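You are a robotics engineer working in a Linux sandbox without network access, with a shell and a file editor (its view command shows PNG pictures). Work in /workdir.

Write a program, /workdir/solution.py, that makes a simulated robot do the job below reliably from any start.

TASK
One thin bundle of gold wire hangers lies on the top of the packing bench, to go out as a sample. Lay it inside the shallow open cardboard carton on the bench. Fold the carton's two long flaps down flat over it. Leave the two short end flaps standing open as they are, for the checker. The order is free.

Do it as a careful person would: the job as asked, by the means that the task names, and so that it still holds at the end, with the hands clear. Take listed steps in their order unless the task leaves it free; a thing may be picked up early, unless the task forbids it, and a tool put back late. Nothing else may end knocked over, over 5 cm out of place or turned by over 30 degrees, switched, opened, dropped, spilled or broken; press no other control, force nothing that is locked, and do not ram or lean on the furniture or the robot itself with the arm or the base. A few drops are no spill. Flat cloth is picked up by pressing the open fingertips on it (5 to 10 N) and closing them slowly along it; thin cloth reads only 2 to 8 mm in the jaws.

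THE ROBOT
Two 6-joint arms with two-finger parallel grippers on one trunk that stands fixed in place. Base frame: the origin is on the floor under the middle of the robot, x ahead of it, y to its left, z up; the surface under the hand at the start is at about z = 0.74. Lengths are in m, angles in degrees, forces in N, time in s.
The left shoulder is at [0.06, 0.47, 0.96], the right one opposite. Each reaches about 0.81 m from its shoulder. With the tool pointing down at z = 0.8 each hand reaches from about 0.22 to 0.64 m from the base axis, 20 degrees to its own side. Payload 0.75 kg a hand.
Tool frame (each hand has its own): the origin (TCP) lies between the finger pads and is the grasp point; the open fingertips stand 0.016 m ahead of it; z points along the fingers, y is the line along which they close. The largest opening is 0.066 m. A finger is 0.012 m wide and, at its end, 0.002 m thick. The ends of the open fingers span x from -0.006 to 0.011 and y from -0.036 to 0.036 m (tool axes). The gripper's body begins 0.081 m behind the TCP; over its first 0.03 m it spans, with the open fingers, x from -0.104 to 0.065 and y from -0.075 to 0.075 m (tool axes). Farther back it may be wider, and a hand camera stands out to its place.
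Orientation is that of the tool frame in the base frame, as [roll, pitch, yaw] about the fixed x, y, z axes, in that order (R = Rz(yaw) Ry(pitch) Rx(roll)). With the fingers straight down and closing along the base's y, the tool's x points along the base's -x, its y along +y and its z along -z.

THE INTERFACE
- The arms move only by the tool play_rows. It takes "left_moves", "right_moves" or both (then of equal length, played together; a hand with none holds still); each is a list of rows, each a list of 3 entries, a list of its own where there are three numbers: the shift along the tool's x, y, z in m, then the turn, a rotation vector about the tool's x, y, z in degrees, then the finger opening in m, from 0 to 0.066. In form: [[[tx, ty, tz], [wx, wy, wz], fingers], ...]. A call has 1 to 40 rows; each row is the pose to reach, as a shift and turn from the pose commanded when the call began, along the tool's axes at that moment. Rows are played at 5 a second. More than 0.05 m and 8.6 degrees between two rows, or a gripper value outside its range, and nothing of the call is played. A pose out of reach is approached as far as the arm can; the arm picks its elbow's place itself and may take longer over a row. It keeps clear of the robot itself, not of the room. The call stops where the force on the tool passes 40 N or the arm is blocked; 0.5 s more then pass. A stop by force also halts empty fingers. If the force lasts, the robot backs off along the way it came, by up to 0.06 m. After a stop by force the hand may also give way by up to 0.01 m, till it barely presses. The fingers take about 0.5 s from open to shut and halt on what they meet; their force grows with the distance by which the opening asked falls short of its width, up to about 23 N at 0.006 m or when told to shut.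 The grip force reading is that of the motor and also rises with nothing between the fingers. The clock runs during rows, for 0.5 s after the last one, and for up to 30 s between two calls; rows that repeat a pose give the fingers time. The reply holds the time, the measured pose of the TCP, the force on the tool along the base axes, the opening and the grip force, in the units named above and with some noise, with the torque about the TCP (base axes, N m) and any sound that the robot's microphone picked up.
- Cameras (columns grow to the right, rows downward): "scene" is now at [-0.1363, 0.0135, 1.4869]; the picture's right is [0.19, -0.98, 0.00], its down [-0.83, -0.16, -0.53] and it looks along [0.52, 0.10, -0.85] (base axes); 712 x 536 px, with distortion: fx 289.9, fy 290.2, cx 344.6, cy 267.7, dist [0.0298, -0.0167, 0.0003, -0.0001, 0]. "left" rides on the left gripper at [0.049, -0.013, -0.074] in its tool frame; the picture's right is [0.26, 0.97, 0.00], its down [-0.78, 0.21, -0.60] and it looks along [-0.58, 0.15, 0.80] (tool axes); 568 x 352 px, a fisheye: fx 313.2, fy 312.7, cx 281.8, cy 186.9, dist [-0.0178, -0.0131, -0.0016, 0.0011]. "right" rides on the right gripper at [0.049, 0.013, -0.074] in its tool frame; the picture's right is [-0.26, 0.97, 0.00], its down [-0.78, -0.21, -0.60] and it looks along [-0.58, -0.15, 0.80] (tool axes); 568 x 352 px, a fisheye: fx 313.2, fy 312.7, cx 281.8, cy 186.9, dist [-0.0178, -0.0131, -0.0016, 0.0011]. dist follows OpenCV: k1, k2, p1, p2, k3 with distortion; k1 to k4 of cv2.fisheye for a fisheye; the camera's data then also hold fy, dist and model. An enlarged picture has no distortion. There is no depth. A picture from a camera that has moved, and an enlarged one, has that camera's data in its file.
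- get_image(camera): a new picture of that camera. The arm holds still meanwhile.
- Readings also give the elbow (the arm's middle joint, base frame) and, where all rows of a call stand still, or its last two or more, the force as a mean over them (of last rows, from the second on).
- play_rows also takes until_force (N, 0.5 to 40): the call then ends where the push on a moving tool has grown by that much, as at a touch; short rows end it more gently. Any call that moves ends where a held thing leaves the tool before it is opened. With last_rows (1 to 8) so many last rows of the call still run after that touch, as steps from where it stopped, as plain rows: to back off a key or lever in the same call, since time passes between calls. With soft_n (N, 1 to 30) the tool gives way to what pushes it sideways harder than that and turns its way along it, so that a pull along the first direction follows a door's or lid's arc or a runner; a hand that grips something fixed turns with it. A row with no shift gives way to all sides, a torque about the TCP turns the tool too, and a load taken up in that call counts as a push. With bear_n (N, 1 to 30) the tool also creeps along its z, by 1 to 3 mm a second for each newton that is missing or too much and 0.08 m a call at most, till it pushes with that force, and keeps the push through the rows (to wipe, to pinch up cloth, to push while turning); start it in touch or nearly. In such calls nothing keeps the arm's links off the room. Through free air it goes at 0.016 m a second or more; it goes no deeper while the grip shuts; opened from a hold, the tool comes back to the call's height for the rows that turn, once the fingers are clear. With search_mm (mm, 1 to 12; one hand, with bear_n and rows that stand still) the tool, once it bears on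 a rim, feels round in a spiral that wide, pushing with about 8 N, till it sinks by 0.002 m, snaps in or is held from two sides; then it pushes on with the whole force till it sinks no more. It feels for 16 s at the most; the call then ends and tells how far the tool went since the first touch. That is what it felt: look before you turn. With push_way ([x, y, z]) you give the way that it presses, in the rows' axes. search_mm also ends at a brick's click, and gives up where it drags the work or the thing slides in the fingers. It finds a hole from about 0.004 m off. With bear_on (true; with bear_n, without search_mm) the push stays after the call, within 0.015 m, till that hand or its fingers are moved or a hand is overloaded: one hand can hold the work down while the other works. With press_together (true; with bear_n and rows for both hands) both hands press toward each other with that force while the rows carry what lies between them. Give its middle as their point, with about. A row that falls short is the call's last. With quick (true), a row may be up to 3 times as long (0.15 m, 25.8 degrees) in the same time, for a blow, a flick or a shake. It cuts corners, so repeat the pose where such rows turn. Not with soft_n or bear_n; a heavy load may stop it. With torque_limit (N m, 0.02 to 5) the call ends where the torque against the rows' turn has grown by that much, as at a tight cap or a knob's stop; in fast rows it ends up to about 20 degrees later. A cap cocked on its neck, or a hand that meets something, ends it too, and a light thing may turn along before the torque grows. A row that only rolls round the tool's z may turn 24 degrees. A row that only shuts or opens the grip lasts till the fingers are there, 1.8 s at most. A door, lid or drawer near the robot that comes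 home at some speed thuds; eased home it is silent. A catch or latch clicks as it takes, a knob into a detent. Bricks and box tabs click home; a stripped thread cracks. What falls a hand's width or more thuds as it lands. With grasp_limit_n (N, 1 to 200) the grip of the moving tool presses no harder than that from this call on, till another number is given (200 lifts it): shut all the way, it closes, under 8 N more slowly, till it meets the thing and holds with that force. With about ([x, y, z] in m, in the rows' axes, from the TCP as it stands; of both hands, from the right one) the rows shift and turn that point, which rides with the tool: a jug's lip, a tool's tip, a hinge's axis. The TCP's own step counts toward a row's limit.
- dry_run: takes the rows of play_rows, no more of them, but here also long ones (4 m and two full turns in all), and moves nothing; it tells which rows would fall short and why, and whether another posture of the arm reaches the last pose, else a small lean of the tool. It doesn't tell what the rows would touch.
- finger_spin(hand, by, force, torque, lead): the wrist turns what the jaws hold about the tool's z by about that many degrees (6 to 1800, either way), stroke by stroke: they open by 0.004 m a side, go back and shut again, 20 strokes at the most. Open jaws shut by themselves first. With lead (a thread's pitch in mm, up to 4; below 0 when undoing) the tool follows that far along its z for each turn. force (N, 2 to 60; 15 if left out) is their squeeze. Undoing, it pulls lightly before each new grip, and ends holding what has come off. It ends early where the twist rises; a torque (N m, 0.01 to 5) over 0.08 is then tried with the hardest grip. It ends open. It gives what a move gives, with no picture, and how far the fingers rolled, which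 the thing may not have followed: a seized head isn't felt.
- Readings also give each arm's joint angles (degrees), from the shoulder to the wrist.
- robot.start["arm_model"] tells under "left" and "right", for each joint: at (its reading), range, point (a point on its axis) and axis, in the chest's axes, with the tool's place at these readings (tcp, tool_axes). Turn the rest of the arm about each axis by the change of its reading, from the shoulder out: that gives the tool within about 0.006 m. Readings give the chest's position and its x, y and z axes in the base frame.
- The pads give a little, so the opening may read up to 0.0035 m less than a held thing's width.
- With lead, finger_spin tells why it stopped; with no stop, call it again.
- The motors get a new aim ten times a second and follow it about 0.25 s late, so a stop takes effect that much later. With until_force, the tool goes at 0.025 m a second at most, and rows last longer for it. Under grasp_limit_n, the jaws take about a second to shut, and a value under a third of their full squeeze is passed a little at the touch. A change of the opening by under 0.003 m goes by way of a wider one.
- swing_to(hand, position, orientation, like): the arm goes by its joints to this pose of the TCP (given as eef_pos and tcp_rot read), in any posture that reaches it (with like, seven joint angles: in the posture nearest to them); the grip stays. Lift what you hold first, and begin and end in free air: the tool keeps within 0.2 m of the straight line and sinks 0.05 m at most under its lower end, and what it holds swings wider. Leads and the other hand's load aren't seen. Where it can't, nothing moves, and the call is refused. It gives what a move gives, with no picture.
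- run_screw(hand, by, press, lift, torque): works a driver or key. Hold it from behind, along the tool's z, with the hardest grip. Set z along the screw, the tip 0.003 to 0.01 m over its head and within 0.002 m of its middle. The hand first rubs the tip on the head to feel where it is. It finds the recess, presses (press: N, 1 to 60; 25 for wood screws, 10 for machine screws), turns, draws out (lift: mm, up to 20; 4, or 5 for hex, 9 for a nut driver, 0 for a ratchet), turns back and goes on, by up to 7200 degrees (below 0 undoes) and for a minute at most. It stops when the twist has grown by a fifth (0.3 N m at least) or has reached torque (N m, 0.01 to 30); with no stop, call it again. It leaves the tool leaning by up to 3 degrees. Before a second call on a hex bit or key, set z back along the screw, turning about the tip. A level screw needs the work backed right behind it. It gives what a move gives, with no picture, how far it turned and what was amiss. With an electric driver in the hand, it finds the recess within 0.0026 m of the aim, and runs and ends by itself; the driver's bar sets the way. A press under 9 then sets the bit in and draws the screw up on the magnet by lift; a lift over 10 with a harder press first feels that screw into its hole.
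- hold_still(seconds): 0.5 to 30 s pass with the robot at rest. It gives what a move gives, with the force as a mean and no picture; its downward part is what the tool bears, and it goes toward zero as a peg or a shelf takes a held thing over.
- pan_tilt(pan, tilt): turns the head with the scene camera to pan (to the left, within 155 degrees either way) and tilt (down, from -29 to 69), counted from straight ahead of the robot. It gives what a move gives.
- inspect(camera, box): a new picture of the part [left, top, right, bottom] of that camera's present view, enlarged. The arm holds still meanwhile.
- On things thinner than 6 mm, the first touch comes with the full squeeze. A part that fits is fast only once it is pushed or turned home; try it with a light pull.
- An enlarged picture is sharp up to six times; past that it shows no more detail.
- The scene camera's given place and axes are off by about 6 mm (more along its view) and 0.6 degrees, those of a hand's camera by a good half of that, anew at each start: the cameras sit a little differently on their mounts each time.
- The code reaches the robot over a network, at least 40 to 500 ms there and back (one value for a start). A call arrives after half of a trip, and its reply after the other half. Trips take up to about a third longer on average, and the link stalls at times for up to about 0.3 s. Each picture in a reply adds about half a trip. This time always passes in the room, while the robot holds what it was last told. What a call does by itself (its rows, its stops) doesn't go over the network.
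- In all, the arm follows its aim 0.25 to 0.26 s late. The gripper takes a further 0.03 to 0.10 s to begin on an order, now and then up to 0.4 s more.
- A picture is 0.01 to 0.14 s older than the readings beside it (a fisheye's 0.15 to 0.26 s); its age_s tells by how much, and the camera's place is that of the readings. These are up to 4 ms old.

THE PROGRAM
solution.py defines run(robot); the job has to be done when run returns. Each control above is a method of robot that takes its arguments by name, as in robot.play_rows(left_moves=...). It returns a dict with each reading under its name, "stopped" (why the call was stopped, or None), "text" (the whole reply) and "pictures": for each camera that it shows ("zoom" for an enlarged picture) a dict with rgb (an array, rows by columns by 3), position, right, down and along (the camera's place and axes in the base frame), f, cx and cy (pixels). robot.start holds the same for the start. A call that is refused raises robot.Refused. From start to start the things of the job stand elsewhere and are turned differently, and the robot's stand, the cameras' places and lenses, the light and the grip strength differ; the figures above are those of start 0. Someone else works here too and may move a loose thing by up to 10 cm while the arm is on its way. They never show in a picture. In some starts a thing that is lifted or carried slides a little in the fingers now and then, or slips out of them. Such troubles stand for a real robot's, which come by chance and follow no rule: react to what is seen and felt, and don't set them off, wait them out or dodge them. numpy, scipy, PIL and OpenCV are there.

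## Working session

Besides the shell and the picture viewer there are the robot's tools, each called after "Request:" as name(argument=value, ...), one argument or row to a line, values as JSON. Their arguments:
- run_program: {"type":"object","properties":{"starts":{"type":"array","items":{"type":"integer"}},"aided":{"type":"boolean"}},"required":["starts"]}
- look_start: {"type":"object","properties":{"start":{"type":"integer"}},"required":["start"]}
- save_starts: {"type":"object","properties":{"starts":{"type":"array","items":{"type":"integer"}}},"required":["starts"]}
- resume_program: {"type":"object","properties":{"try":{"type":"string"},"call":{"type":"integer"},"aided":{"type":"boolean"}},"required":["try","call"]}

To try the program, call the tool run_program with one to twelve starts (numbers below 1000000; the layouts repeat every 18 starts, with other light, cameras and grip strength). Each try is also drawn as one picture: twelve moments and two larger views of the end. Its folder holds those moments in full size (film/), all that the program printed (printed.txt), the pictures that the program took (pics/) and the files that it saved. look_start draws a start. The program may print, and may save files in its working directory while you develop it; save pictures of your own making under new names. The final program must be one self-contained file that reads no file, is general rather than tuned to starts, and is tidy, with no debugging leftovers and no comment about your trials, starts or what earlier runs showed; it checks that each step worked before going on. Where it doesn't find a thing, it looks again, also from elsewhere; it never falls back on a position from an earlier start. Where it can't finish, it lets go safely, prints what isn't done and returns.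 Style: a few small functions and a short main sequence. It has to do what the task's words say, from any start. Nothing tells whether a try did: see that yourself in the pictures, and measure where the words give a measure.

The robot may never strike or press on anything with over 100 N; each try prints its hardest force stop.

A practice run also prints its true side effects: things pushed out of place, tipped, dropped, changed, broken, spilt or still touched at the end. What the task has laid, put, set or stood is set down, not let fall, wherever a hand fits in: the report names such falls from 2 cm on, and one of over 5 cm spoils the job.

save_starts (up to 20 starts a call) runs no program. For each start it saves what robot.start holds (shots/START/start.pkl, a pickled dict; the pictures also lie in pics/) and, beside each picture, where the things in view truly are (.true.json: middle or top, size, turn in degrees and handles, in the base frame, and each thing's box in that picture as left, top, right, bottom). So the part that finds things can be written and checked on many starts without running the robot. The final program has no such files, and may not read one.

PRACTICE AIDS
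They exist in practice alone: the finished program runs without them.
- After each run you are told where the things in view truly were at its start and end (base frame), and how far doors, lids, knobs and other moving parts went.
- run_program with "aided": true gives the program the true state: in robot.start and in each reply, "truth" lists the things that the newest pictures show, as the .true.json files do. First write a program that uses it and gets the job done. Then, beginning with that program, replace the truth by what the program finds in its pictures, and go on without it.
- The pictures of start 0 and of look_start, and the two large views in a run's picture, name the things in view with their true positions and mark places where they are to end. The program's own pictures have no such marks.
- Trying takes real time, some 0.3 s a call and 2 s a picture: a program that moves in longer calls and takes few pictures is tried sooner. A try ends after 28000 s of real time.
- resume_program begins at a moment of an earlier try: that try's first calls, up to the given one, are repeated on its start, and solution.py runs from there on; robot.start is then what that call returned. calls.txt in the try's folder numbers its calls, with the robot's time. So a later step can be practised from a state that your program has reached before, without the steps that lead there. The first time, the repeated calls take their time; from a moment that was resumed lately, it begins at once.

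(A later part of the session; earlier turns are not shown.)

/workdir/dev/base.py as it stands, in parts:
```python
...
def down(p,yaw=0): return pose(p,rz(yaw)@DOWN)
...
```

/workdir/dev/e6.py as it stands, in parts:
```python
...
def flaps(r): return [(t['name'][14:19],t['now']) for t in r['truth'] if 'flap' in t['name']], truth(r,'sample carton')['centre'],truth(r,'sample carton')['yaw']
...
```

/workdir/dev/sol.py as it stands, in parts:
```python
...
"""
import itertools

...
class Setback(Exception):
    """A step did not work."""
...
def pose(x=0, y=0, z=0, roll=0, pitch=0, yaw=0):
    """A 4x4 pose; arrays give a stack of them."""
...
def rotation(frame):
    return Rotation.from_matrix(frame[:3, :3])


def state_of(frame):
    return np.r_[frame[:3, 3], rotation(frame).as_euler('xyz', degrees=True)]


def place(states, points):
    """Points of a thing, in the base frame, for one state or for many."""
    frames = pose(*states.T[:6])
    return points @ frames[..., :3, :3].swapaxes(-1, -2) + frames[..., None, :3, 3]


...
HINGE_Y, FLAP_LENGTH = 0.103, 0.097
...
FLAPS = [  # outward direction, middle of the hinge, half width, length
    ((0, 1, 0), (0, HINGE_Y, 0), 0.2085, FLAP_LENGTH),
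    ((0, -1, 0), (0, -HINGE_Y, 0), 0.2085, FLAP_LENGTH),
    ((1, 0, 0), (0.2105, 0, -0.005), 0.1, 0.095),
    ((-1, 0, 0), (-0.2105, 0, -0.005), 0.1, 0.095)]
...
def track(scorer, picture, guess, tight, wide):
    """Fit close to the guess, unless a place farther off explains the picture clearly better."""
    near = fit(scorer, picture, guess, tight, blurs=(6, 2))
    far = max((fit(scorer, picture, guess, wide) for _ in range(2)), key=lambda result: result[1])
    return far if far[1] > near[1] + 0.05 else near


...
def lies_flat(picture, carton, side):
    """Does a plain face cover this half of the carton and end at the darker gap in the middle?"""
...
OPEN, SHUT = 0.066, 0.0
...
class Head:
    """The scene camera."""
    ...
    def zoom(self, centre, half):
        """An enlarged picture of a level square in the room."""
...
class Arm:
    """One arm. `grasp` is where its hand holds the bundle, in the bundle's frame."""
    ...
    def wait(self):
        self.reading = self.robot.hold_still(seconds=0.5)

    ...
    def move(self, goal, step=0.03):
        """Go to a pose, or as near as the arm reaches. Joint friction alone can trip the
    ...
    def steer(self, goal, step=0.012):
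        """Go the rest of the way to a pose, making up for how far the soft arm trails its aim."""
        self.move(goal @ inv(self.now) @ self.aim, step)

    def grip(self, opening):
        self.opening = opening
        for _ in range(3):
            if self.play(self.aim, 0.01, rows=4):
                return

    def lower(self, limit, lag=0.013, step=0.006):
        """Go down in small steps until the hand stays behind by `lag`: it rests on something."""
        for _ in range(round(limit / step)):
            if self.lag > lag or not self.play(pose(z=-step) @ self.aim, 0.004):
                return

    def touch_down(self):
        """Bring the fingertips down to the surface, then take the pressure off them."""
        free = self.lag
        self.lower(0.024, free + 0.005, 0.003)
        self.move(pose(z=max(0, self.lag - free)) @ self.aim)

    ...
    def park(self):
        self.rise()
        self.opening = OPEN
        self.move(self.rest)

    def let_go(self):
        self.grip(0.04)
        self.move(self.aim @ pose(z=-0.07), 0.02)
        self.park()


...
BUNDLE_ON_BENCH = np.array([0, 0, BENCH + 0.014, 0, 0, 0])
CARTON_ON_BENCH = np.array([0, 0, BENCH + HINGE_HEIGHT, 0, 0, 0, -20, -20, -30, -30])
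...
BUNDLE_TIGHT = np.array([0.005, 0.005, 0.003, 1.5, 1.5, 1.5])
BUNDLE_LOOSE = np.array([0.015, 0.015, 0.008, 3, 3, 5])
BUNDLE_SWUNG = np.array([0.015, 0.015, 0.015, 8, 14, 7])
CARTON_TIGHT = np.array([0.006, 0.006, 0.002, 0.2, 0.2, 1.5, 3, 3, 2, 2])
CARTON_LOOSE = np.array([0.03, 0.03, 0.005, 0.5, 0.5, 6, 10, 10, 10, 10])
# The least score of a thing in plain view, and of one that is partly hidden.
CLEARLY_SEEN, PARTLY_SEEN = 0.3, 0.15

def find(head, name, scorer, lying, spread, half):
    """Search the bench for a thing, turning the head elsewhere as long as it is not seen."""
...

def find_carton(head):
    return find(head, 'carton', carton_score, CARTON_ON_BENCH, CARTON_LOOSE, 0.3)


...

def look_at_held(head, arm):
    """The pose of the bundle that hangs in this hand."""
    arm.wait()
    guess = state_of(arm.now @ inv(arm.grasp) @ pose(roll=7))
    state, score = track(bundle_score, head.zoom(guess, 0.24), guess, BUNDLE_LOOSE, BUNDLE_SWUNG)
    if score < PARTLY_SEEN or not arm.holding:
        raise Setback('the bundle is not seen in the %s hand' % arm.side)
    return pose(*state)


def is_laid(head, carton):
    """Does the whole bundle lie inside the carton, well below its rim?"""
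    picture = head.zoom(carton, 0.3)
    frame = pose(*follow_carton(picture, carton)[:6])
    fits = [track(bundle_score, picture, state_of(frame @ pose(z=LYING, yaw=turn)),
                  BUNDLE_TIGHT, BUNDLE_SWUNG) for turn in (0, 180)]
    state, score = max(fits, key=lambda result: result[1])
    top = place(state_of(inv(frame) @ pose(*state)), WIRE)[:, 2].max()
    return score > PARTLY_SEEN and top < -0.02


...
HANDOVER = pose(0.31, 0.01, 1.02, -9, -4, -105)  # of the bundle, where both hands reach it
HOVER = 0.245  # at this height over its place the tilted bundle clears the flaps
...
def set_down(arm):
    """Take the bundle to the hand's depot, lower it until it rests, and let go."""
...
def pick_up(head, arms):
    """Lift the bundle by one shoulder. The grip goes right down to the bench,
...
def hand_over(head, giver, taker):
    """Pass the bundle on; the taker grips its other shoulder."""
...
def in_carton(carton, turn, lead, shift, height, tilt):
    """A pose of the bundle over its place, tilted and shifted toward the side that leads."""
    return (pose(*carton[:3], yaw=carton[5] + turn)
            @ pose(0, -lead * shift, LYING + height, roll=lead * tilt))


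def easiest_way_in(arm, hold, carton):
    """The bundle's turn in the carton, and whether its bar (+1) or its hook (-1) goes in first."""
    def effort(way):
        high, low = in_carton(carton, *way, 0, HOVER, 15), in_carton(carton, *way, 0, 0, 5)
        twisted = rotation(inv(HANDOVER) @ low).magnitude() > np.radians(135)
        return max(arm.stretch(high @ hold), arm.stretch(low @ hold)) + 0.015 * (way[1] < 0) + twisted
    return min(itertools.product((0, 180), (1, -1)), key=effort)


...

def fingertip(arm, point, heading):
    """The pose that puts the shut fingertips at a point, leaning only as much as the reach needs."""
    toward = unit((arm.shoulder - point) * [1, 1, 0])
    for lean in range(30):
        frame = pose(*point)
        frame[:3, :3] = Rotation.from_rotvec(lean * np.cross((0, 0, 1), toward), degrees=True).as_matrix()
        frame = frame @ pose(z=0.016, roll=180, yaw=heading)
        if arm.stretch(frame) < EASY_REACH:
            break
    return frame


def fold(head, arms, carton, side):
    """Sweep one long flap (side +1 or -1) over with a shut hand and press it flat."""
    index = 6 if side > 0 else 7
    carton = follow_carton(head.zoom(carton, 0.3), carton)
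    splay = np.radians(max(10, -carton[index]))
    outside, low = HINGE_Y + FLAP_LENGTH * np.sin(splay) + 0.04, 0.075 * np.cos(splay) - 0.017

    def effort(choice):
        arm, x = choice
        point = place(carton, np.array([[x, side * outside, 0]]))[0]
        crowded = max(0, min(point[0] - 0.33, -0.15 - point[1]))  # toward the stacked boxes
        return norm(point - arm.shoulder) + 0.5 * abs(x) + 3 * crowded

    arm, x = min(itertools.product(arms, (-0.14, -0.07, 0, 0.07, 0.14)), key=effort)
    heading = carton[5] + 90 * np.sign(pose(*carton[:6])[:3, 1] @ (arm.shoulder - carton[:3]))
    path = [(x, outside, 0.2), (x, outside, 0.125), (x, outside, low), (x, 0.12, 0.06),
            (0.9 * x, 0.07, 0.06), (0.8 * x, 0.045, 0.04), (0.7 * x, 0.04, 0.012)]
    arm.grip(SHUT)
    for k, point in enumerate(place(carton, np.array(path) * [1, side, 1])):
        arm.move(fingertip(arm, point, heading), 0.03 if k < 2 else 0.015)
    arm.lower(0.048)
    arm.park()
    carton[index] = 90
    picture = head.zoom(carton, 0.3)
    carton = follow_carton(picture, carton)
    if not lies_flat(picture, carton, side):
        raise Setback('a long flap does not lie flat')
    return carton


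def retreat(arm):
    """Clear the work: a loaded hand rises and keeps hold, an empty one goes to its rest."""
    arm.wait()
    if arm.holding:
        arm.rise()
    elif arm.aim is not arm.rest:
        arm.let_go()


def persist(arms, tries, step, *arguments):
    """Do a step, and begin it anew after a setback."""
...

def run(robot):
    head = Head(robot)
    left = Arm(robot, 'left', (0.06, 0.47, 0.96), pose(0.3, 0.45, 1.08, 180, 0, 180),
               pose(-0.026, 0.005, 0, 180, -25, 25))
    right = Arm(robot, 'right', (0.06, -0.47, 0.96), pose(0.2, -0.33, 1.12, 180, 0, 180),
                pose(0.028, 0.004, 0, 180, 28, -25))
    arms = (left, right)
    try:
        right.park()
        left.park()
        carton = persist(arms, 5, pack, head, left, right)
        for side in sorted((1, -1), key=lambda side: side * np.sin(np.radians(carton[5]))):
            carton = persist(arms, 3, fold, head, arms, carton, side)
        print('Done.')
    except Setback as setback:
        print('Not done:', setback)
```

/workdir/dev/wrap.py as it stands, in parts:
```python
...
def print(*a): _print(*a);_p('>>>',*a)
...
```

```bash
cd /workdir/dev; python - <<'E'
s=open('sol.py').read()
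def rep(a,b):
    global s
    assert s.count(a)==1,(s.count(a),a)
    s=s.replace(a,b)
def between(a,b,new):
    global s
    i=s.index(a);j=s.index(b,i) if b else len(s);s=s[:i]+new+s[j:]
rep("""self.lower(0.024, free + 0.005, 0.003)
        self.move(pose(z=max(0, self.lag - free)) @ self.aim)""","""self.lower(0.024, free + 0.004, 0.003)
        self.move(pose(z=self.lag - free + 0.003) @ self.aim)""")
rep("CLEARLY_SEEN, PARTLY_SEEN = 0.3, 0.15","CLEARLY_SEEN, PARTLY_SEEN = 0.3, 0.12")
between("def find_carton","def look_at_held",'''def find_carton(head, lying=CARTON_ON_BENCH):
    return find(head, 'carton', carton_score, lying, CARTON_LOOSE, 0.3)


def find_bundle(head):
    return pose(*find(head, 'bundle', bundle_score, BUNDLE_ON_BENCH, BUNDLE_LOOSE, 0.24))


def follow_carton(head, carton):
    """The carton's present state, and a close picture of it."""
    picture = head.zoom(carton[:3] + [0, 0, 0.04], 0.3)
    state, score = track(carton_score, picture, carton, CARTON_TIGHT, CARTON_LOOSE)
    if score < CLEARLY_SEEN:
        state = find_carton(head, carton)
        picture = head.zoom(state, 0.3)
    return state, picture


def confirm_carton(head, carton):
    """As follow_carton, for a hand that is already on its way to where the carton stood."""
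    state, picture = follow_carton(head, carton)
    if norm((state - carton)[:2]) > 0.025 or abs(state - carton)[5] > 8:
        raise Setback('the carton has moved')
    return state, picture


''')
rep("""    picture = head.zoom(carton, 0.3)
    frame = pose(*follow_carton(picture, carton)[:6])
""","""    carton, picture = follow_carton(head, carton)
    frame = pose(*carton[:6])
""")
rep("arm.now @ inv(arm.grasp) @ pose(roll=7)","arm.now @ inv(arm.grasp) @ SAG")
rep("# The least score","SAG = pose(roll=7)  # the bundle's bar hangs down in the fingers\n# The least score")
between("def easiest_way_in","def fingertip",'''def easiest_way_in(arm, carton):
    """The bundle's turn in the carton, and whether its bar (+1) or its hook (-1) goes in first."""
    def effort(way):
        high, low = in_carton(carton, *way, 0, HOVER, 15), in_carton(carton, *way, 0, 0, 5)
        twisted = rotation(inv(HANDOVER) @ low).magnitude() > np.radians(135)
        stretch = max(arm.stretch(bundle @ inv(SAG) @ arm.grasp) for bundle in (high, low))
        return stretch + 0.015 * (way[1] < 0) + twisted
    return min(itertools.product((0, 180), (1, -1)), key=effort)


def lay_in(head, arm, carton, way):
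    """Lower the bundle one side first, slide that side to its wall, then let the other side down."""
    hold = inv(look_at_held(head, arm)) @ arm.now
    arm.move(in_carton(carton, *way, -0.006, HOVER, 15) @ hold, 0.02)
    for height in (0.19, 0.14, 0.10, 0.07):
        arm.wait()
        carton, picture = confirm_carton(head, carton)
        guess = state_of(arm.now @ inv(hold))
        state, score = track(bundle_score, picture, guess, BUNDLE_TIGHT, BUNDLE_SWUNG)
        if score > PARTLY_SEEN:
            hold = inv(pose(*state)) @ arm.now
        arm.steer(in_carton(carton, *way, -0.006, height, 15) @ hold)
    for height, tilt in ((0.06, 15), (0.04, 12), (0.022, 5)):
        arm.steer(in_carton(carton, *way, 0.008, height, tilt) @ hold, 0.007)
    arm.lower(0.054)
    arm.let_go()


def pack(head, left, right):
    """Get the bundle into the carton from wherever it is; return the carton's state."""
    carton = find_carton(head)
    way = easiest_way_in(right, carton)
    right.depot = in_carton(carton, *way, 0, 0, 0) @ right.grasp
    if not (left.holding or right.holding):
        if is_laid(head, carton):
            return carton
        pick_up(head, (left, right))
    if left.holding:
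        hand_over(head, left, right)
    lay_in(head, right, carton, way)
    if not is_laid(head, carton):
        raise Setback('the bundle does not lie on the floor of the carton')
    return carton


''')
between("def fold(","def retreat",'''def easiest_way_over(arms, carton, y):
    """The arm that best reaches a point beside the carton at this y, and that point's x."""
    def effort(choice):
        arm, x = choice
        point = place(carton, np.array([[x, y, 0]]))[0]
        crowded = max(0, min(point[0] - 0.33, -0.15 - point[1]))  # toward the stacked boxes
        return norm(point - arm.shoulder) + 0.5 * abs(x) + 3 * crowded
    return min(itertools.product(arms, (-0.14, -0.07, 0, 0.07, 0.14)), key=effort)


def fold(head, arms, carton, flap):
    """Sweep one long flap over with a shut hand and press it flat; return the carton's state."""
    carton = follow_carton(head, carton)[0]
    side, splay = FLAPS[flap][0][1], np.radians(max(10, -carton[6 + flap]))
    outside, low = HINGE_Y + FLAP_LENGTH * np.sin(splay) + 0.04, 0.075 * np.cos(splay) - 0.017
    arm, x = easiest_way_over(arms, carton, side * outside)
    heading = carton[5] + 90 * np.sign(pose(*carton[:6])[:3, 1] @ (arm.shoulder - carton[:3]))
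    path = [(x, outside, 0.2), (x, outside, 0.125), (x, outside, low), (x, 0.12, 0.06),
            (0.9 * x, 0.07, 0.06), (0.8 * x, 0.045, 0.04), (0.7 * x, 0.04, 0.012)]
    above, *sweep = (fingertip(arm, point, heading) for point in place(carton, np.array(path) * [1, side, 1]))
    arm.grip(SHUT)
    arm.move(above)
    confirm_carton(head, carton)
    for frame in sweep:
        arm.move(frame, 0.015)
    arm.lower(0.048)
    arm.park()
    carton[6 + flap] = 90
    carton, picture = follow_carton(head, carton)
    if not lies_flat(picture, carton, side):
        raise Setback('a long flap does not lie flat')
    return carton


def near_flap_first(carton):
    """The two long flaps, in the order in which the standing one never hides the folded one."""
    return (1, 0) if np.sin(np.radians(carton[5])) < 0 else (0, 1)


''')
between("def run(robot)",None,'''def give_up(arms):
    for arm in arms:
        if arm.holding:
            with contextlib.suppress(Setback):
                set_down(arm)


def run(robot):
    head = Head(robot)
    left = Arm(robot, 'left', shoulder=(0.06, 0.47, 0.96), rest=pose(0.3, 0.45, 1.08, 180, 0, 180),
               grasp=pose(-0.026, 0.005, 0, 180, -25, 25))
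    right = Arm(robot, 'right', shoulder=(0.06, -0.47, 0.96), rest=pose(0.2, -0.33, 1.12, 180, 0, 180),
                grasp=pose(0.028, 0.004, 0, 180, 28, -25))
    arms = (left, right)
    missing = 'the bundle is not in the carton and the long flaps are not folded'
    try:
        right.park()
        left.park()
        carton = persist(arms, 5, pack, head, left, right)
        missing = 'the long flaps do not both lie flat'
        for flap in near_flap_first(carton):
            carton = persist(arms, 3, fold, head, arms, carton, flap)
        print('Done: the bundle lies in the carton under the two folded long flaps.')
    except (Setback, robot.Refused) as reason:
        print('Not done: %s (%s).' % (missing, reason))
        give_up(arms)
''')
rep("import itertools","import contextlib\nimport itertools")
open('sol.py','w').write(s)
E
grep -n "sorted((1, -1)" sol_v1.py; python - <<'E'
import numpy as np
for yaw in (-71,108,9,-171): print(yaw, sorted((1, -1), key=lambda side: side * np.sin(np.radians(yaw))))
E
```

```text
529:        for side in sorted((1, -1), key=lambda side: side * np.sin(np.radians(carton[5]))):
-71 [1, -1]
108 [-1, 1]
9 [-1, 1]
-171 [1, -1]
```

```bash
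cd /workdir/dev; python - <<'E'
s=open('sol.py').read()
i=s.index('def near_flap_first');j=s.index('def retreat')
s=s[:i]+'''def far_flap_first(carton):
    """The numbers of the two long flaps, the one farther from the robot first."""
    return (0, 1) if np.sin(np.radians(carton[5])) < 0 else (1, 0)


'''+s[j:]
s=s.replace('near_flap_first','far_flap_first')
open('sol.py','w').write(s)
E
cat sol.py wrap.py > ../solution.py; cd ..; python -c "import solution"
```

```text
(no output)
```

Request:
run_program(
  starts=[54,56,57,60,61,62,67,68,69,71],
  aided=true,
)

```text
start 54: the program ran to its end; ended at 224 s after 109 calls; force stops 0; side effects: none; picture: runs/017_start54/film.png
truly, at the start (base frame, m): thin hanger bundle middle [0.378, 0.503, 0.754], turned -90.0 degrees; sample carton top [0.397, -0.067, 0.748], turned -72.0 degrees; sample carton back flap middle [0.503, -0.032, 0.864], turned to -10.0 degrees (shut 90.0, open 0.0); sample carton front flap middle [0.284, -0.104, 0.862], turned to -20.0 degrees (shut 90.0, open 0.0); sample carton left flap middle [0.323, 0.155, 0.853], turned to -30.0 degrees (shut 90.0, open 0.0); sample carton right flap middle [0.47, -0.289, 0.853], turned to -30.0 degrees (shut 90.0, open 0.0); sample carton middle [0.397, -0.067, 0.777], turned -72.0 degrees; old returns label middle [0.45, -0.46, 1.011], turned -86.0 degrees; marker pen middle [0.41, 0.305, 0.749], turned -35.0 degrees; rubber stamp middle [0.5, 0.3, 0.779], turned -90.0 degrees; sealed cardboard box middle [0.548, -0.522, 0.942], turned -92.0 degrees; sealed cardboard box middle [0.545, -0.525, 0.807], turned -89.0 degrees; wire hanger middle [0.725, 0.015, 0.887], turned -90.0 degrees; print key middle [0.659, 0.312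, 0.832], slid to -0.0 (shut 0.0, open 0.003); lot card middle [0.415, 0.435, 0.74], turned -87.0 degrees; ink pad middle [0.75, -0.28, 0.748], turned -90.0 degrees
truly, at the end (base frame, m): thin hanger bundle middle [0.404, -0.063, 0.761], turned -71.0 degrees; sample carton back flap middle [0.456, -0.048, 0.817], turned to 89.7 degrees (shut 90.0, open 0.0); sample carton front flap middle [0.352, -0.085, 0.817], turned to 90.0 degrees (shut 90.0, open 0.0); old returns label middle [0.45, -0.46, 1.011], turned -86.0 degrees; lot card middle [0.414, 0.434, 0.74], turned -87.0 degrees; sample carton left flap middle [0.327, 0.154, 0.853], turned to -30.1 degrees (shut 90.0, open 0.0); marker pen middle [0.41, 0.305, 0.749], turned -35.0 degrees; sample carton right flap middle [0.481, -0.288, 0.853], turned to -30.1 degrees (shut 90.0, open 0.0); sponge middle [0.53, 0.485, 0.756]; rubber stamp middle [0.5, 0.3, 0.779], turned -90.0 degrees; sealed cardboard box middle [0.548, -0.522, 0.942], turned -92.0 degrees; printer power switch middle [0.658, 0.377, 0.834], slid to 0.0 (shut 0.0, open 0.016)
truly, parts that move: sample carton back flap turns from 90 (shut) to 0 (open) degrees: -10 at the start, -13.7 to 90.3 on the way, 89.7 at the end; sample carton front flap turns from 90 (shut) to 0 (open) degrees: -20 at the start, -20 to 90.3 on the way, 90 at the end; sample carton left flap turns from 90 (shut) to 0 (open) degrees: -30 at the start, -30.1 to -30 on the way, -30.1 at the end; sample carton right flap turns from 90 (shut) to 0 (open) degrees: -30 at the start, -30.1 to -30 on the way, -30.1 at the end; print key slides from 0 (shut) to 3 (open) mm: -0 at the start, -0 to -0 on the way, -0 at the end; printer power switch slides from 0 (shut) to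 16 (open) mm: 0 at the start, 0 to 0 on the way, 0 at the end; label drawer slides from 0 (shut) to 340 (open) mm: 0 at the start, 0 to 0 on the way, 0 at the end; printer lid turns from 0 (shut) to 105 (open) degrees: -0 at the start, -0 to -0 on the way, -0 at the end
Done: the bundle lies in the carton under the two folded long flaps.

start 56: the program ran to its end; ended at 316 s after 135 calls; force stops 3, the hardest at 40 N; side effects: none; picture: runs/017_start56/film.png
truly, at the start (base frame, m): thin hanger bundle middle [0.378, 0.503, 0.754], turned -90.0 degrees; sample carton top [0.404, -0.043, 0.748], turned 106.0 degrees; sample carton back flap middle [0.297, -0.074, 0.864], turned to -10.0 degrees (shut 90.0, open 0.0); sample carton front flap middle [0.519, -0.01, 0.862], turned to -20.0 degrees (shut 90.0, open 0.0); sample carton right flap middle [0.339, 0.182, 0.853], turned to -30.0 degrees (shut 90.0, open 0.0); sample carton left flap middle [0.469, -0.268, 0.853], turned to -30.0 degrees (shut 90.0, open 0.0); sample carton middle [0.404, -0.043, 0.777], turned 106.0 degrees; marker pen middle [0.41, 0.305, 0.749], turned -35.0 degrees; rubber stamp middle [0.5, 0.3, 0.779], turned -90.0 degrees; print key middle [0.659, 0.312, 0.832], slid to -0.0 (shut 0.0, open 0.003); lot card middle [0.415, 0.435, 0.74], turned -87.0 degrees; printer power switch middle [0.658, 0.377, 0.834], slid to 0.0 (shut 0.0, open 0.016); sponge middle [0.53, 0.485, 0.756]; label printer middle [0.7, 0.34, 0.784], turned -90.0 degrees; wire hanger middle [0.725, 0.015, 0.887], turned -90.0 degrees; printer lid middle [0.739, 0.338, 0.833], turned to -0.0 degrees (shut 0.0, open 105.0)
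truly, at the end (base frame, m): thin hanger bundle middle [0.408, -0.043, 0.761], turned -75.0 degrees; sample carton back flap middle [0.349, -0.06, 0.83], turned to 74.2 degrees (shut 90.0, open 0.0); sample carton front flap middle [0.458, -0.029, 0.817], turned to 89.8 degrees (shut 90.0, open 0.0); old returns label middle [0.45, -0.46, 1.011], turned -86.0 degrees; sample carton right flap middle [0.339, 0.181, 0.853], turned to -30.0 degrees (shut 90.0, open 0.0); lot card middle [0.413, 0.434, 0.74], turned -87.0 degrees; marker pen middle [0.41, 0.305, 0.749], turned -35.0 degrees; sample carton left flap middle [0.469, -0.269, 0.853], turned to -30.0 degrees (shut 90.0, open 0.0); sponge middle [0.53, 0.485, 0.756]; rubber stamp middle [0.5, 0.3, 0.779], turned -90.0 degrees; printer power switch middle [0.658, 0.377, 0.834], slid to 0.0 (shut 0.0, open 0.016); sealed cardboard box middle [0.548, -0.522, 0.942], turned -92.0 degrees
truly, parts that move: sample carton back flap turns from 90 (shut) to 0 (open) degrees: -10 at the start, -10 to 74.2 on the way, 74.2 at the end; sample carton front flap turns from 90 (shut) to 0 (open) degrees: -20 at the start, -37.9 to 90.2 on the way, 89.8 at the end; sample carton right flap turns from 90 (shut) to 0 (open) degrees: -30 at the start, -30 to -30 on the way, -30 at the end; sample carton left flap turns from 90 (shut) to 0 (open) degrees: -30 at the start, -30 to -30 on the way, -30 at the end; print key slides from 0 (shut) to 3 (open) mm: -0 at the start, -0 to -0 on the way, -0 at the end; printer power switch slides from 0 (shut) to 16 (open) mm: 0 at the start, 0 to 0 on the way, 0 at the end; printer lid turns from 0 (shut) to 105 (open) degrees: -0 at the start, -0 to -0 on the way, -0 at the end; label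 drawer slides from 0 (shut) to 340 (open) mm: 0 at the start, 0 to 0 on the way, 0 at the end
Setback: a long flap does not lie flat
Setback: a long flap does not lie flat
Setback: a long flap does not lie flat
Not done: the long flaps do not both lie flat (a long flap does not lie flat).

start 57: the program ran to its end; ended at 237 s after 107 calls; force stops 0; side effects: none; picture: runs/017_start57/film.png
truly, at the start (base frame, m): thin hanger bundle middle [0.378, 0.503, 0.754], turned -90.0 degrees; sample carton top [0.436, -0.009, 0.748], turned -52.0 degrees; sample carton back flap middle [0.524, 0.059, 0.864], turned to -10.0 degrees (shut 90.0, open 0.0); sample carton front flap middle [0.342, -0.082, 0.862], turned to -20.0 degrees (shut 90.0, open 0.0); sample carton left flap middle [0.293, 0.177, 0.853], turned to -30.0 degrees (shut 90.0, open 0.0); sample carton middle [0.436, -0.009, 0.777], turned -52.0 degrees; sample carton right flap middle [0.579, -0.195, 0.853], turned to -30.0 degrees (shut 90.0, open 0.0); marker pen middle [0.41, 0.305, 0.749], turned -35.0 degrees; old returns label middle [0.45, -0.46, 1.011], turned -86.0 degrees; rubber stamp middle [0.5, 0.3, 0.779], turned -90.0 degrees
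truly, at the end (base frame, m): thin hanger bundle middle [0.446, -0.005, 0.761], turned -53.0 degrees; sample carton back flap middle [0.49, 0.029, 0.817], turned to 89.7 degrees (shut 90.0, open 0.0); sample carton front flap middle [0.402, -0.039, 0.817], turned to 90.0 degrees (shut 90.0, open 0.0); old returns label middle [0.45, -0.46, 1.011], turned -86.0 degrees; sample carton left flap middle [0.304, 0.181, 0.853], turned to -30.1 degrees (shut 90.0, open 0.0); lot card middle [0.415, 0.435, 0.74], turned -87.0 degrees; marker pen middle [0.41, 0.305, 0.749], turned -35.0 degrees; sponge middle [0.53, 0.485, 0.756]; rubber stamp middle [0.5, 0.3, 0.779], turned -90.0 degrees; sealed cardboard box middle [0.548, -0.522, 0.942], turned -92.0 degrees; printer power switch middle [0.658, 0.377, 0.834], slid to 0.0 (shut 0.0, open 0.016)
truly, parts that move: sample carton back flap turns from 90 (shut) to 0 (open) degrees: -10 at the start, -10.5 to 90.3 on the way, 89.7 at the end; sample carton front flap turns from 90 (shut) to 0 (open) degrees: -20 at the start, -20 to 90.2 on the way, 90 at the end; sample carton left flap turns from 90 (shut) to 0 (open) degrees: -30 at the start, -30.1 to -30 on the way, -30.1 at the end; sample carton right flap turns from 90 (shut) to 0 (open) degrees: -30 at the start, -30.1 to -30 on the way, -30.1 at the end; printer power switch slides from 0 (shut) to 16 (open) mm: 0 at the start, 0 to 0 on the way, 0 at the end; print key slides from 0 (shut) to 3 (open) mm: -0 at the start, -0 to -0 on the way, -0 at the end; label drawer slides from 0 (shut) to 340 (open) mm: 0 at the start, 0 to 0 on the way, 0 at the end; printer lid turns from 0 (shut) to 105 (open) degrees: -0 at the start, -0 to -0 on the way, -0 at the end
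Done: the bundle lies in the carton under the two folded long flaps.

start 60: the program ran to its end; ended at 330 s after 146 calls; force stops 0; side effects: marker was pushed out of place; picture: runs/017_start60/film.png
truly, at the start (base frame, m): thin hanger bundle middle [0.378, 0.503, 0.754], turned -90.0 degrees; sample carton top [0.429, -0.059, 0.748], turned 112.0 degrees; sample carton back flap middle [0.326, -0.1, 0.864], turned to -10.0 degrees (shut 90.0, open 0.0); sample carton front flap middle [0.54, -0.015, 0.862], turned to -20.0 degrees (shut 90.0, open 0.0); sample carton right flap middle [0.342, 0.158, 0.853], turned to -30.0 degrees (shut 90.0, open 0.0); sample carton left flap middle [0.516, -0.277, 0.853], turned to -30.0 degrees (shut 90.0, open 0.0); sample carton middle [0.429, -0.059, 0.777], turned 112.0 degrees; old returns label middle [0.45, -0.46, 1.011], turned -86.0 degrees; marker pen middle [0.41, 0.305, 0.749], turned -35.0 degrees; rubber stamp middle [0.5, 0.3, 0.779], turned -90.0 degrees
truly, at the end (base frame, m): thin hanger bundle middle [0.44, -0.059, 0.761], turned -68.0 degrees; sample carton back flap middle [0.386, -0.078, 0.817], turned to 90.0 degrees (shut 90.0, open 0.0); sample carton front flap middle [0.489, -0.037, 0.817], turned to 89.6 degrees (shut 90.0, open 0.0); old returns label middle [0.45, -0.46, 1.011], turned -86.0 degrees; lot card middle [0.414, 0.435, 0.74], turned -87.0 degrees; sample carton right flap middle [0.349, 0.16, 0.853], turned to -30.2 degrees (shut 90.0, open 0.0); marker pen middle [0.41, 0.301, 0.748], turned -38.0 degrees; rubber stamp middle [0.5, 0.3, 0.779], turned -90.0 degrees; sample carton left flap middle [0.526, -0.275, 0.853], turned to -30.2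 degrees (shut 90.0, open 0.0); sealed cardboard box middle [0.548, -0.522, 0.942], turned -92.0 degrees; printer power switch middle [0.658, 0.377, 0.834], slid to 0.0 (shut 0.0, open 0.016); sponge middle [0.608, 0.438, 0.756]
truly, parts that move: sample carton back flap turns from 90 (shut) to 0 (open) degrees: -10 at the start, -10 to 90.2 on the way, 90 at the end; sample carton front flap turns from 90 (shut) to 0 (open) degrees: -20 at the start, -22.7 to 90.4 on the way, 89.6 at the end; sample carton right flap turns from 90 (shut) to 0 (open) degrees: -30 at the start, -30.2 to -30 on the way, -30.2 at the end; sample carton left flap turns from 90 (shut) to 0 (open) degrees: -30 at the start, -30.2 to -30 on the way, -30.2 at the end; printer power switch slides from 0 (shut) to 16 (open) mm: 0 at the start, 0 to 0 on the way, 0 at the end; print key slides from 0 (shut) to 3 (open) mm: -0 at the start, -0 to -0 on the way, -0 at the end; label drawer slides from 0 (shut) to 340 (open) mm: 0 at the start, 0 to 0 on the way, 0 at the end; printer lid turns from 0 (shut) to 105 (open) degrees: -0 at the start, -0 to -0 on the way, -0 at the end
Setback: the bundle slipped out of the left hand
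Done: the bundle lies in the carton under the two folded long flaps.

start 61: the program ran to its end; ended at 393 s after 164 calls; force stops 0; side effects: none; picture: runs/017_start61/film.png
truly, at the start (base frame, m): thin hanger bundle middle [0.428, 0.453, 0.754], turned -90.0 degrees; sample carton top [0.5, -0.078, 0.748], turned -71.0 degrees; sample carton back flap middle [0.605, -0.041, 0.864], turned to -10.0 degrees (shut 90.0, open 0.0); sample carton front flap middle [0.388, -0.118, 0.862], turned to -20.0 degrees (shut 90.0, open 0.0); sample carton left flap middle [0.422, 0.143, 0.853], turned to -30.0 degrees (shut 90.0, open 0.0); marker pen middle [0.46, 0.255, 0.749], turned -35.0 degrees; rubber stamp middle [0.55, 0.25, 0.779], turned -90.0 degrees; sample carton right flap middle [0.578, -0.299, 0.853], turned to -30.0 degrees (shut 90.0, open 0.0); sample carton middle [0.5, -0.078, 0.777], turned -71.0 degrees; old returns label middle [0.5, -0.51, 1.011], turned -86.0 degrees; lot card middle [0.465, 0.385, 0.74], turned -87.0 degrees
truly, at the end (base frame, m): thin hanger bundle middle [0.512, -0.087, 0.761], turned -74.0 degrees; sample carton top [0.508, -0.085, 0.748], turned -71.0 degrees; sample carton back flap middle [0.56, -0.067, 0.817], turned to 89.9 degrees (shut 90.0, open 0.0); sample carton front flap middle [0.372, -0.131, 0.843], turned to -57.3 degrees (shut 90.0, open 0.0); old returns label middle [0.5, -0.51, 1.011], turned -86.0 degrees; lot card middle [0.465, 0.385, 0.74], turned -87.0 degrees; sample carton left flap middle [0.433, 0.137, 0.853], turned to -30.0 degrees (shut 90.0, open 0.0); marker pen middle [0.46, 0.255, 0.749], turned -35.0 degrees; sponge middle [0.58, 0.435, 0.756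]; rubber stamp middle [0.55, 0.25, 0.779], turned -90.0 degrees
truly, parts that move: sample carton back flap turns from 90 (shut) to 0 (open) degrees: -10 at the start, -23.6 to 90 on the way, 89.9 at the end; sample carton front flap turns from 90 (shut) to 0 (open) degrees: -20 at the start, -57.3 to -20 on the way, -57.3 at the end; sample carton left flap turns from 90 (shut) to 0 (open) degrees: -30 at the start, -30 to -29.9 on the way, -30 at the end; sample carton right flap turns from 90 (shut) to 0 (open) degrees: -30 at the start, -30 to -29.9 on the way, -30 at the end; printer power switch slides from 0 (shut) to 16 (open) mm: 0 at the start, 0 to 0 on the way, 0 at the end; print key slides from 0 (shut) to 3 (open) mm: -0 at the start, -0 to -0 on the way, -0 at the end; printer lid turns from 0 (shut) to 105 (open) degrees: -0 at the start, -0 to -0 on the way, -0 at the end
Setback: the bundle does not lie on the floor of the carton
Setback: a long flap does not lie flat
Setback: a long flap does not lie flat
Setback: a long flap does not lie flat
Not done: the long flaps do not both lie flat (a long flap does not lie flat).

start 62: the program ran to its end; ended at 226 s after 114 calls; force stops 0; side effects: none; picture: runs/017_start62/film.png
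truly, at the start (base frame, m): thin hanger bundle middle [0.378, 0.553, 0.754], turned -90.0 degrees; sample carton top [0.374, -0.022, 0.748], turned 92.0 degrees; sample carton back flap middle [0.263, -0.026, 0.864], turned to -10.0 degrees (shut 90.0, open 0.0); sample carton front flap middle [0.493, -0.017, 0.862], turned to -20.0 degrees (shut 90.0, open 0.0); sample carton right flap middle [0.365, 0.212, 0.853], turned to -30.0 degrees (shut 90.0, open 0.0); sample carton left flap middle [0.383, -0.256, 0.853], turned to -30.0 degrees (shut 90.0, open 0.0); sample carton middle [0.374, -0.022, 0.777], turned 92.0 degrees; old returns label middle [0.45, -0.41, 1.011], turned -86.0 degrees; marker pen middle [0.41, 0.355, 0.749], turned -35.0 degrees; rubber stamp middle [0.5, 0.35, 0.779], turned -90.0 degrees; print key middle [0.659, 0.362, 0.832], slid to -0.0 (shut 0.0, open 0.003); sealed cardboard box middle [0.548, -0.472, 0.942], turned -92.0 degrees; lot card middle [0.415, 0.485, 0.74], turned -87.0 degrees; printer power switch middle [0.658, 0.427, 0.834], slid to 0.0 (shut 0.0, open 0.016); wire hanger middle [0.725, 0.065, 0.887], turned -90.0 degrees
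truly, at the end (base frame, m): thin hanger bundle middle [0.382, -0.018, 0.761], turned -87.0 degrees; sample carton back flap middle [0.325, -0.023, 0.817], turned to 90.0 degrees (shut 90.0, open 0.0); sample carton front flap middle [0.435, -0.018, 0.817], turned to 89.7 degrees (shut 90.0, open 0.0); old returns label middle [0.45, -0.41, 1.011], turned -86.0 degrees; sample carton right flap middle [0.37, 0.214, 0.853], turned to -30.1 degrees (shut 90.0, open 0.0); sample carton left flap middle [0.39, -0.254, 0.853], turned to -30.1 degrees (shut 90.0, open 0.0); lot card middle [0.415, 0.485, 0.74], turned -87.0 degrees; marker pen middle [0.41, 0.355, 0.749], turned -35.0 degrees; rubber stamp middle [0.5, 0.35, 0.779], turned -90.0 degrees; sponge middle [0.53, 0.535, 0.756]; sealed cardboard box middle [0.548, -0.472, 0.942], turned -92.0 degrees; printer power switch middle [0.658, 0.427, 0.834], slid to 0.0 (shut 0.0, open 0.016); print key middle [0.659, 0.362, 0.832], slid to -0.0 (shut 0.0, open 0.003)
truly, parts that move: sample carton back flap turns from 90 (shut) to 0 (open) degrees: -10 at the start, -10 to 90.3 on the way, 90 at the end; sample carton front flap turns from 90 (shut) to 0 (open) degrees: -20 at the start, -21.2 to 90.1 on the way, 89.7 at the end; sample carton right flap turns from 90 (shut) to 0 (open) degrees: -30 at the start, -30.1 to -30 on the way, -30.1 at the end; sample carton left flap turns from 90 (shut) to 0 (open) degrees: -30 at the start, -30.1 to -30 on the way, -30.1 at the end; print key slides from 0 (shut) to 3 (open) mm: -0 at the start, -0 to -0 on the way, -0 at the end; printer power switch slides from 0 (shut) to 16 (open) mm: 0 at the start, 0 to 0 on the way, 0 at the end; label drawer slides from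 0 (shut) to 340 (open) mm: 0 at the start, 0 to 0 on the way, 0 at the end; printer lid turns from 0 (shut) to 105 (open) degrees: -0 at the start, -0 to -0 on the way, -0 at the end
Done: the bundle lies in the carton under the two folded long flaps.

start 67: the program ran to its end; ended at 247 s after 109 calls; force stops 0; side effects: none; picture: runs/017_start67/film.png
truly, at the start (base frame, m): thin hanger bundle middle [0.378, 0.503, 0.754], turned -90.0 degrees; sample carton top [0.444, -0.02, 0.748], turned 64.0 degrees; sample carton back flap middle [0.344, 0.029, 0.864], turned to -10.0 degrees (shut 90.0, open 0.0); sample carton front flap middle [0.551, -0.072, 0.862], turned to -20.0 degrees (shut 90.0, open 0.0); sample carton left flap middle [0.341, -0.23, 0.853], turned to -30.0 degrees (shut 90.0, open 0.0); sample carton middle [0.444, -0.02, 0.777], turned 64.0 degrees; sample carton right flap middle [0.547, 0.19, 0.853], turned to -30.0 degrees (shut 90.0, open 0.0); marker pen middle [0.41, 0.305, 0.749], turned -35.0 degrees; rubber stamp middle [0.5, 0.3, 0.779], turned -90.0 degrees; lot card middle [0.415, 0.435, 0.74], turned -87.0 degrees; print key middle [0.659, 0.312, 0.832], slid to -0.0 (shut 0.0, open 0.003); printer power switch middle [0.658, 0.377, 0.834], slid to 0.0 (shut 0.0, open 0.016); wire hanger middle [0.725, 0.015, 0.887], turned -90.0 degrees
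truly, at the end (base frame, m): thin hanger bundle middle [0.442, -0.017, 0.761], turned -117.0 degrees; sample carton back flap middle [0.388, 0.001, 0.817], turned to 90.0 degrees (shut 90.0, open 0.0); sample carton front flap middle [0.487, -0.05, 0.817], turned to 89.7 degrees (shut 90.0, open 0.0); old returns label middle [0.45, -0.46, 1.011], turned -86.0 degrees; sample carton left flap middle [0.33, -0.233, 0.853], turned to -30.1 degrees (shut 90.0, open 0.0); lot card middle [0.415, 0.435, 0.74], turned -87.0 degrees; marker pen middle [0.41, 0.305, 0.749], turned -35.0 degrees; sponge middle [0.53, 0.485, 0.756]; rubber stamp middle [0.5, 0.3, 0.779], turned -90.0 degrees; sample carton right flap middle [0.545, 0.184, 0.853], turned to -30.1 degrees (shut 90.0, open 0.0); printer power switch middle [0.658, 0.377, 0.834], slid to 0.0 (shut 0.0, open 0.016); sealed cardboard box middle [0.548, -0.522, 0.942], turned -92.0 degrees
truly, parts that move: sample carton back flap turns from 90 (shut) to 0 (open) degrees: -10 at the start, -10 to 90.2 on the way, 90 at the end; sample carton front flap turns from 90 (shut) to 0 (open) degrees: -20 at the start, -20 to 90.1 on the way, 89.7 at the end; sample carton left flap turns from 90 (shut) to 0 (open) degrees: -30 at the start, -30.1 to -29.9 on the way, -30.1 at the end; sample carton right flap turns from 90 (shut) to 0 (open) degrees: -30 at the start, -30.1 to -29.9 on the way, -30.1 at the end; print key slides from 0 (shut) to 3 (open) mm: -0 at the start, -0 to -0 on the way, -0 at the end; printer power switch slides from 0 (shut) to 16 (open) mm: 0 at the start, 0 to 0 on the way, 0 at the end; label drawer slides from 0 (shut) to 340 (open) mm: 0 at the start, 0 to 0 on the way, 0 at the end
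Done: the bundle lies in the carton under the two folded long flaps.

start 68: the program ran to its end; ended at 230 s after 105 calls; force stops 0; side effects: none; picture: runs/017_start68/film.png
truly, at the start (base frame, m): thin hanger bundle middle [0.378, 0.453, 0.754], turned -90.0 degrees; sample carton top [0.464, -0.053, 0.748], turned -96.0 degrees; sample carton back flap middle [0.575, -0.064, 0.864], turned to -10.0 degrees (shut 90.0, open 0.0); sample carton front flap middle [0.345, -0.042, 0.862], turned to -20.0 degrees (shut 90.0, open 0.0); sample carton left flap middle [0.486, 0.18, 0.853], turned to -30.0 degrees (shut 90.0, open 0.0); sample carton right flap middle [0.442, -0.286, 0.853], turned to -30.0 degrees (shut 90.0, open 0.0); marker pen middle [0.41, 0.255, 0.749], turned -35.0 degrees; rubber stamp middle [0.5, 0.25, 0.779], turned -90.0 degrees; sample carton middle [0.464, -0.053, 0.777], turned -96.0 degrees; lot card middle [0.415, 0.385, 0.74], turned -87.0 degrees; print key middle [0.659, 0.262, 0.832], slid to -0.0 (shut 0.0, open 0.003); old returns label middle [0.45, -0.51, 1.011], turned -86.0 degrees; printer power switch middle [0.658, 0.327, 0.834], slid to 0.0 (shut 0.0, open 0.016); sponge middle [0.53, 0.435, 0.756]
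truly, at the end (base frame, m): thin hanger bundle middle [0.471, -0.048, 0.761], turned -96.0 degrees; sample carton back flap middle [0.521, -0.057, 0.817], turned to 89.7 degrees (shut 90.0, open 0.0); sample carton front flap middle [0.411, -0.045, 0.817], turned to 90.0 degrees (shut 90.0, open 0.0); old returns label middle [0.45, -0.51, 1.011], turned -86.0 degrees; sample carton right flap middle [0.442, -0.284, 0.853], turned to -30.1 degrees (shut 90.0, open 0.0); lot card middle [0.41, 0.383, 0.74], turned -87.0 degrees; sponge middle [0.53, 0.435, 0.756]; sample carton left flap middle [0.491, 0.182, 0.853], turned to -30.1 degrees (shut 90.0, open 0.0); marker pen middle [0.41, 0.255, 0.749], turned -35.0 degrees; rubber stamp middle [0.5, 0.25, 0.779], turned -90.0 degrees
truly, parts that move: sample carton back flap turns from 90 (shut) to 0 (open) degrees: -10 at the start, -19.9 to 90.3 on the way, 89.7 at the end; sample carton front flap turns from 90 (shut) to 0 (open) degrees: -20 at the start, -20 to 90.2 on the way, 90 at the end; sample carton left flap turns from 90 (shut) to 0 (open) degrees: -30 at the start, -30.1 to -30 on the way, -30.1 at the end; sample carton right flap turns from 90 (shut) to 0 (open) degrees: -30 at the start, -30.1 to -30 on the way, -30.1 at the end; print key slides from 0 (shut) to 3 (open) mm: -0 at the start, -0 to -0 on the way, -0 at the end; printer power switch slides from 0 (shut) to 16 (open) mm: 0 at the start, 0 to 0 on the way, 0 at the end; label drawer slides from 0 (shut) to 340 (open) mm: 0 at the start, 0 to 0 on the way, 0 at the end
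Done: the bundle lies in the carton under the two folded long flaps.

start 69: the program ran to its end; ended at 301 s after 147 calls; force stops 0; side effects: none; picture: runs/017_start69/film.png
truly, at the start (base frame, m): thin hanger bundle middle [0.378, 0.453, 0.754], turned -90.0 degrees; sample carton top [0.473, -0.122, 0.748], turned -67.0 degrees; sample carton back flap middle [0.575, -0.078, 0.864], turned to -10.0 degrees (shut 90.0, open 0.0); sample carton front flap middle [0.364, -0.17, 0.862], turned to -20.0 degrees (shut 90.0, open 0.0); sample carton left flap middle [0.38, 0.093, 0.853], turned to -30.0 degrees (shut 90.0, open 0.0); old returns label middle [0.45, -0.51, 1.011], turned -86.0 degrees; marker pen middle [0.41, 0.255, 0.749], turned -35.0 degrees; sample carton right flap middle [0.566, -0.337, 0.853], turned to -30.0 degrees (shut 90.0, open 0.0); rubber stamp middle [0.5, 0.25, 0.779], turned -90.0 degrees; sample carton middle [0.473, -0.122, 0.777], turned -67.0 degrees; lot card middle [0.415, 0.385, 0.74], turned -87.0 degrees; print key middle [0.659, 0.262, 0.832], slid to -0.0 (shut 0.0, open 0.003); sealed cardboard box middle [0.548, -0.572, 0.942], turned -92.0 degrees; printer power switch middle [0.658, 0.327, 0.834], slid to 0.0 (shut 0.0, open 0.016); wire hanger middle [0.725, -0.035, 0.887], turned -90.0 degrees
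truly, at the end (base frame, m): thin hanger bundle middle [0.481, -0.116, 0.761], turned -66.0 degrees; sample carton top [0.482, -0.12, 0.748], turned -66.0 degrees; sample carton back flap middle [0.599, -0.068, 0.857], turned to -31.6 degrees (shut 90.0, open 0.0); sample carton front flap middle [0.373, -0.168, 0.862], turned to -20.0 degrees (shut 90.0, open 0.0); old returns label middle [0.45, -0.51, 1.011], turned -86.0 degrees; lot card middle [0.415, 0.385, 0.74], turned -87.0 degrees; sponge middle [0.53, 0.435, 0.756]; marker pen middle [0.41, 0.255, 0.749], turned -35.0 degrees; rubber stamp middle [0.5, 0.25, 0.779], turned -90.0 degrees; sample carton left flap middle [0.387, 0.094, 0.853], turned to -30.0 degrees (shut 90.0, open 0.0)
truly, parts that move: sample carton back flap turns from 90 (shut) to 0 (open) degrees: -10 at the start, -31.6 to -10 on the way, -31.6 at the end; sample carton front flap turns from 90 (shut) to 0 (open) degrees: -20 at the start, -20 to -20 on the way, -20 at the end; sample carton left flap turns from 90 (shut) to 0 (open) degrees: -30 at the start, -30 to -30 on the way, -30 at the end; sample carton right flap turns from 90 (shut) to 0 (open) degrees: -30 at the start, -30 to -30 on the way, -30 at the end; print key slides from 0 (shut) to 3 (open) mm: -0 at the start, -0 to -0 on the way, -0 at the end; printer power switch slides from 0 (shut) to 16 (open) mm: 0 at the start, 0 to 0 on the way, 0 at the end; label drawer slides from 0 (shut) to 340 (open) mm: 0 at the start, 0 to 0 on the way, 0 at the end; printer lid turns from 0 (shut) to 105 (open) degrees: -0 at the start, -0 to -0 on the way, -0 at the end
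Setback: a long flap does not lie flat
Setback: a long flap does not lie flat
Setback: a long flap does not lie flat
Not done: the long flaps do not both lie flat (a long flap does not lie flat).

start 71: the program ran to its end; ended at 238 s after 114 calls; force stops 0; side effects: none; picture: runs/017_start71/film.png
truly, at the start (base frame, m): thin hanger bundle middle [0.378, 0.503, 0.754], turned -90.0 degrees; sample carton top [0.425, -0.009, 0.748], turned -61.0 degrees; sample carton back flap middle [0.522, 0.045, 0.864], turned to -10.0 degrees (shut 90.0, open 0.0); sample carton front flap middle [0.321, -0.067, 0.862], turned to -20.0 degrees (shut 90.0, open 0.0); sample carton left flap middle [0.312, 0.196, 0.853], turned to -30.0 degrees (shut 90.0, open 0.0); sample carton right flap middle [0.538, -0.214, 0.853], turned to -30.0 degrees (shut 90.0, open 0.0); sample carton middle [0.425, -0.009, 0.777], turned -61.0 degrees; marker pen middle [0.41, 0.305, 0.749], turned -35.0 degrees; old returns label middle [0.45, -0.46, 1.011], turned -86.0 degrees; rubber stamp middle [0.5, 0.3, 0.779], turned -90.0 degrees
truly, at the end (base frame, m): thin hanger bundle middle [0.434, -0.004, 0.761], turned -60.0 degrees; sample carton back flap middle [0.486, 0.022, 0.817], turned to 89.7 degrees (shut 90.0, open 0.0); sample carton front flap middle [0.39, -0.033, 0.817], turned to 90.0 degrees (shut 90.0, open 0.0); old returns label middle [0.45, -0.46, 1.011], turned -86.0 degrees; sample carton left flap middle [0.322, 0.199, 0.853], turned to -30.8 degrees (shut 90.0, open 0.0); lot card middle [0.415, 0.435, 0.74], turned -87.0 degrees; marker pen middle [0.41, 0.305, 0.749], turned -35.0 degrees; sponge middle [0.53, 0.485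, 0.756]; rubber stamp middle [0.5, 0.3, 0.779], turned -90.0 degrees; sealed cardboard box middle [0.548, -0.522, 0.942], turned -92.0 degrees; printer power switch middle [0.658, 0.377, 0.834], slid to 0.0 (shut 0.0, open 0.016)
truly, parts that move: sample carton back flap turns from 90 (shut) to 0 (open) degrees: -10 at the start, -19.1 to 90.1 on the way, 89.7 at the end; sample carton front flap turns from 90 (shut) to 0 (open) degrees: -20 at the start, -25.7 to 90.1 on the way, 90 at the end; sample carton left flap turns from 90 (shut) to 0 (open) degrees: -30 at the start, -30.8 to -30 on the way, -30.8 at the end; sample carton right flap turns from 90 (shut) to 0 (open) degrees: -30 at the start, -30 to -30 on the way, -30 at the end; printer power switch slides from 0 (shut) to 16 (open) mm: 0 at the start, 0 to 0 on the way, 0 at the end; print key slides from 0 (shut) to 3 (open) mm: -0 at the start, -0 to -0 on the way, -0 at the end; label drawer slides from 0 (shut) to 340 (open) mm: 0 at the start, 0 to 0 on the way, 0 at the end; printer lid turns from 0 (shut) to 105 (open) degrees: -0 at the start, -0 to -0 on the way, -0 at the end
Done: the bundle lies in the carton under the two folded long flaps.
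```

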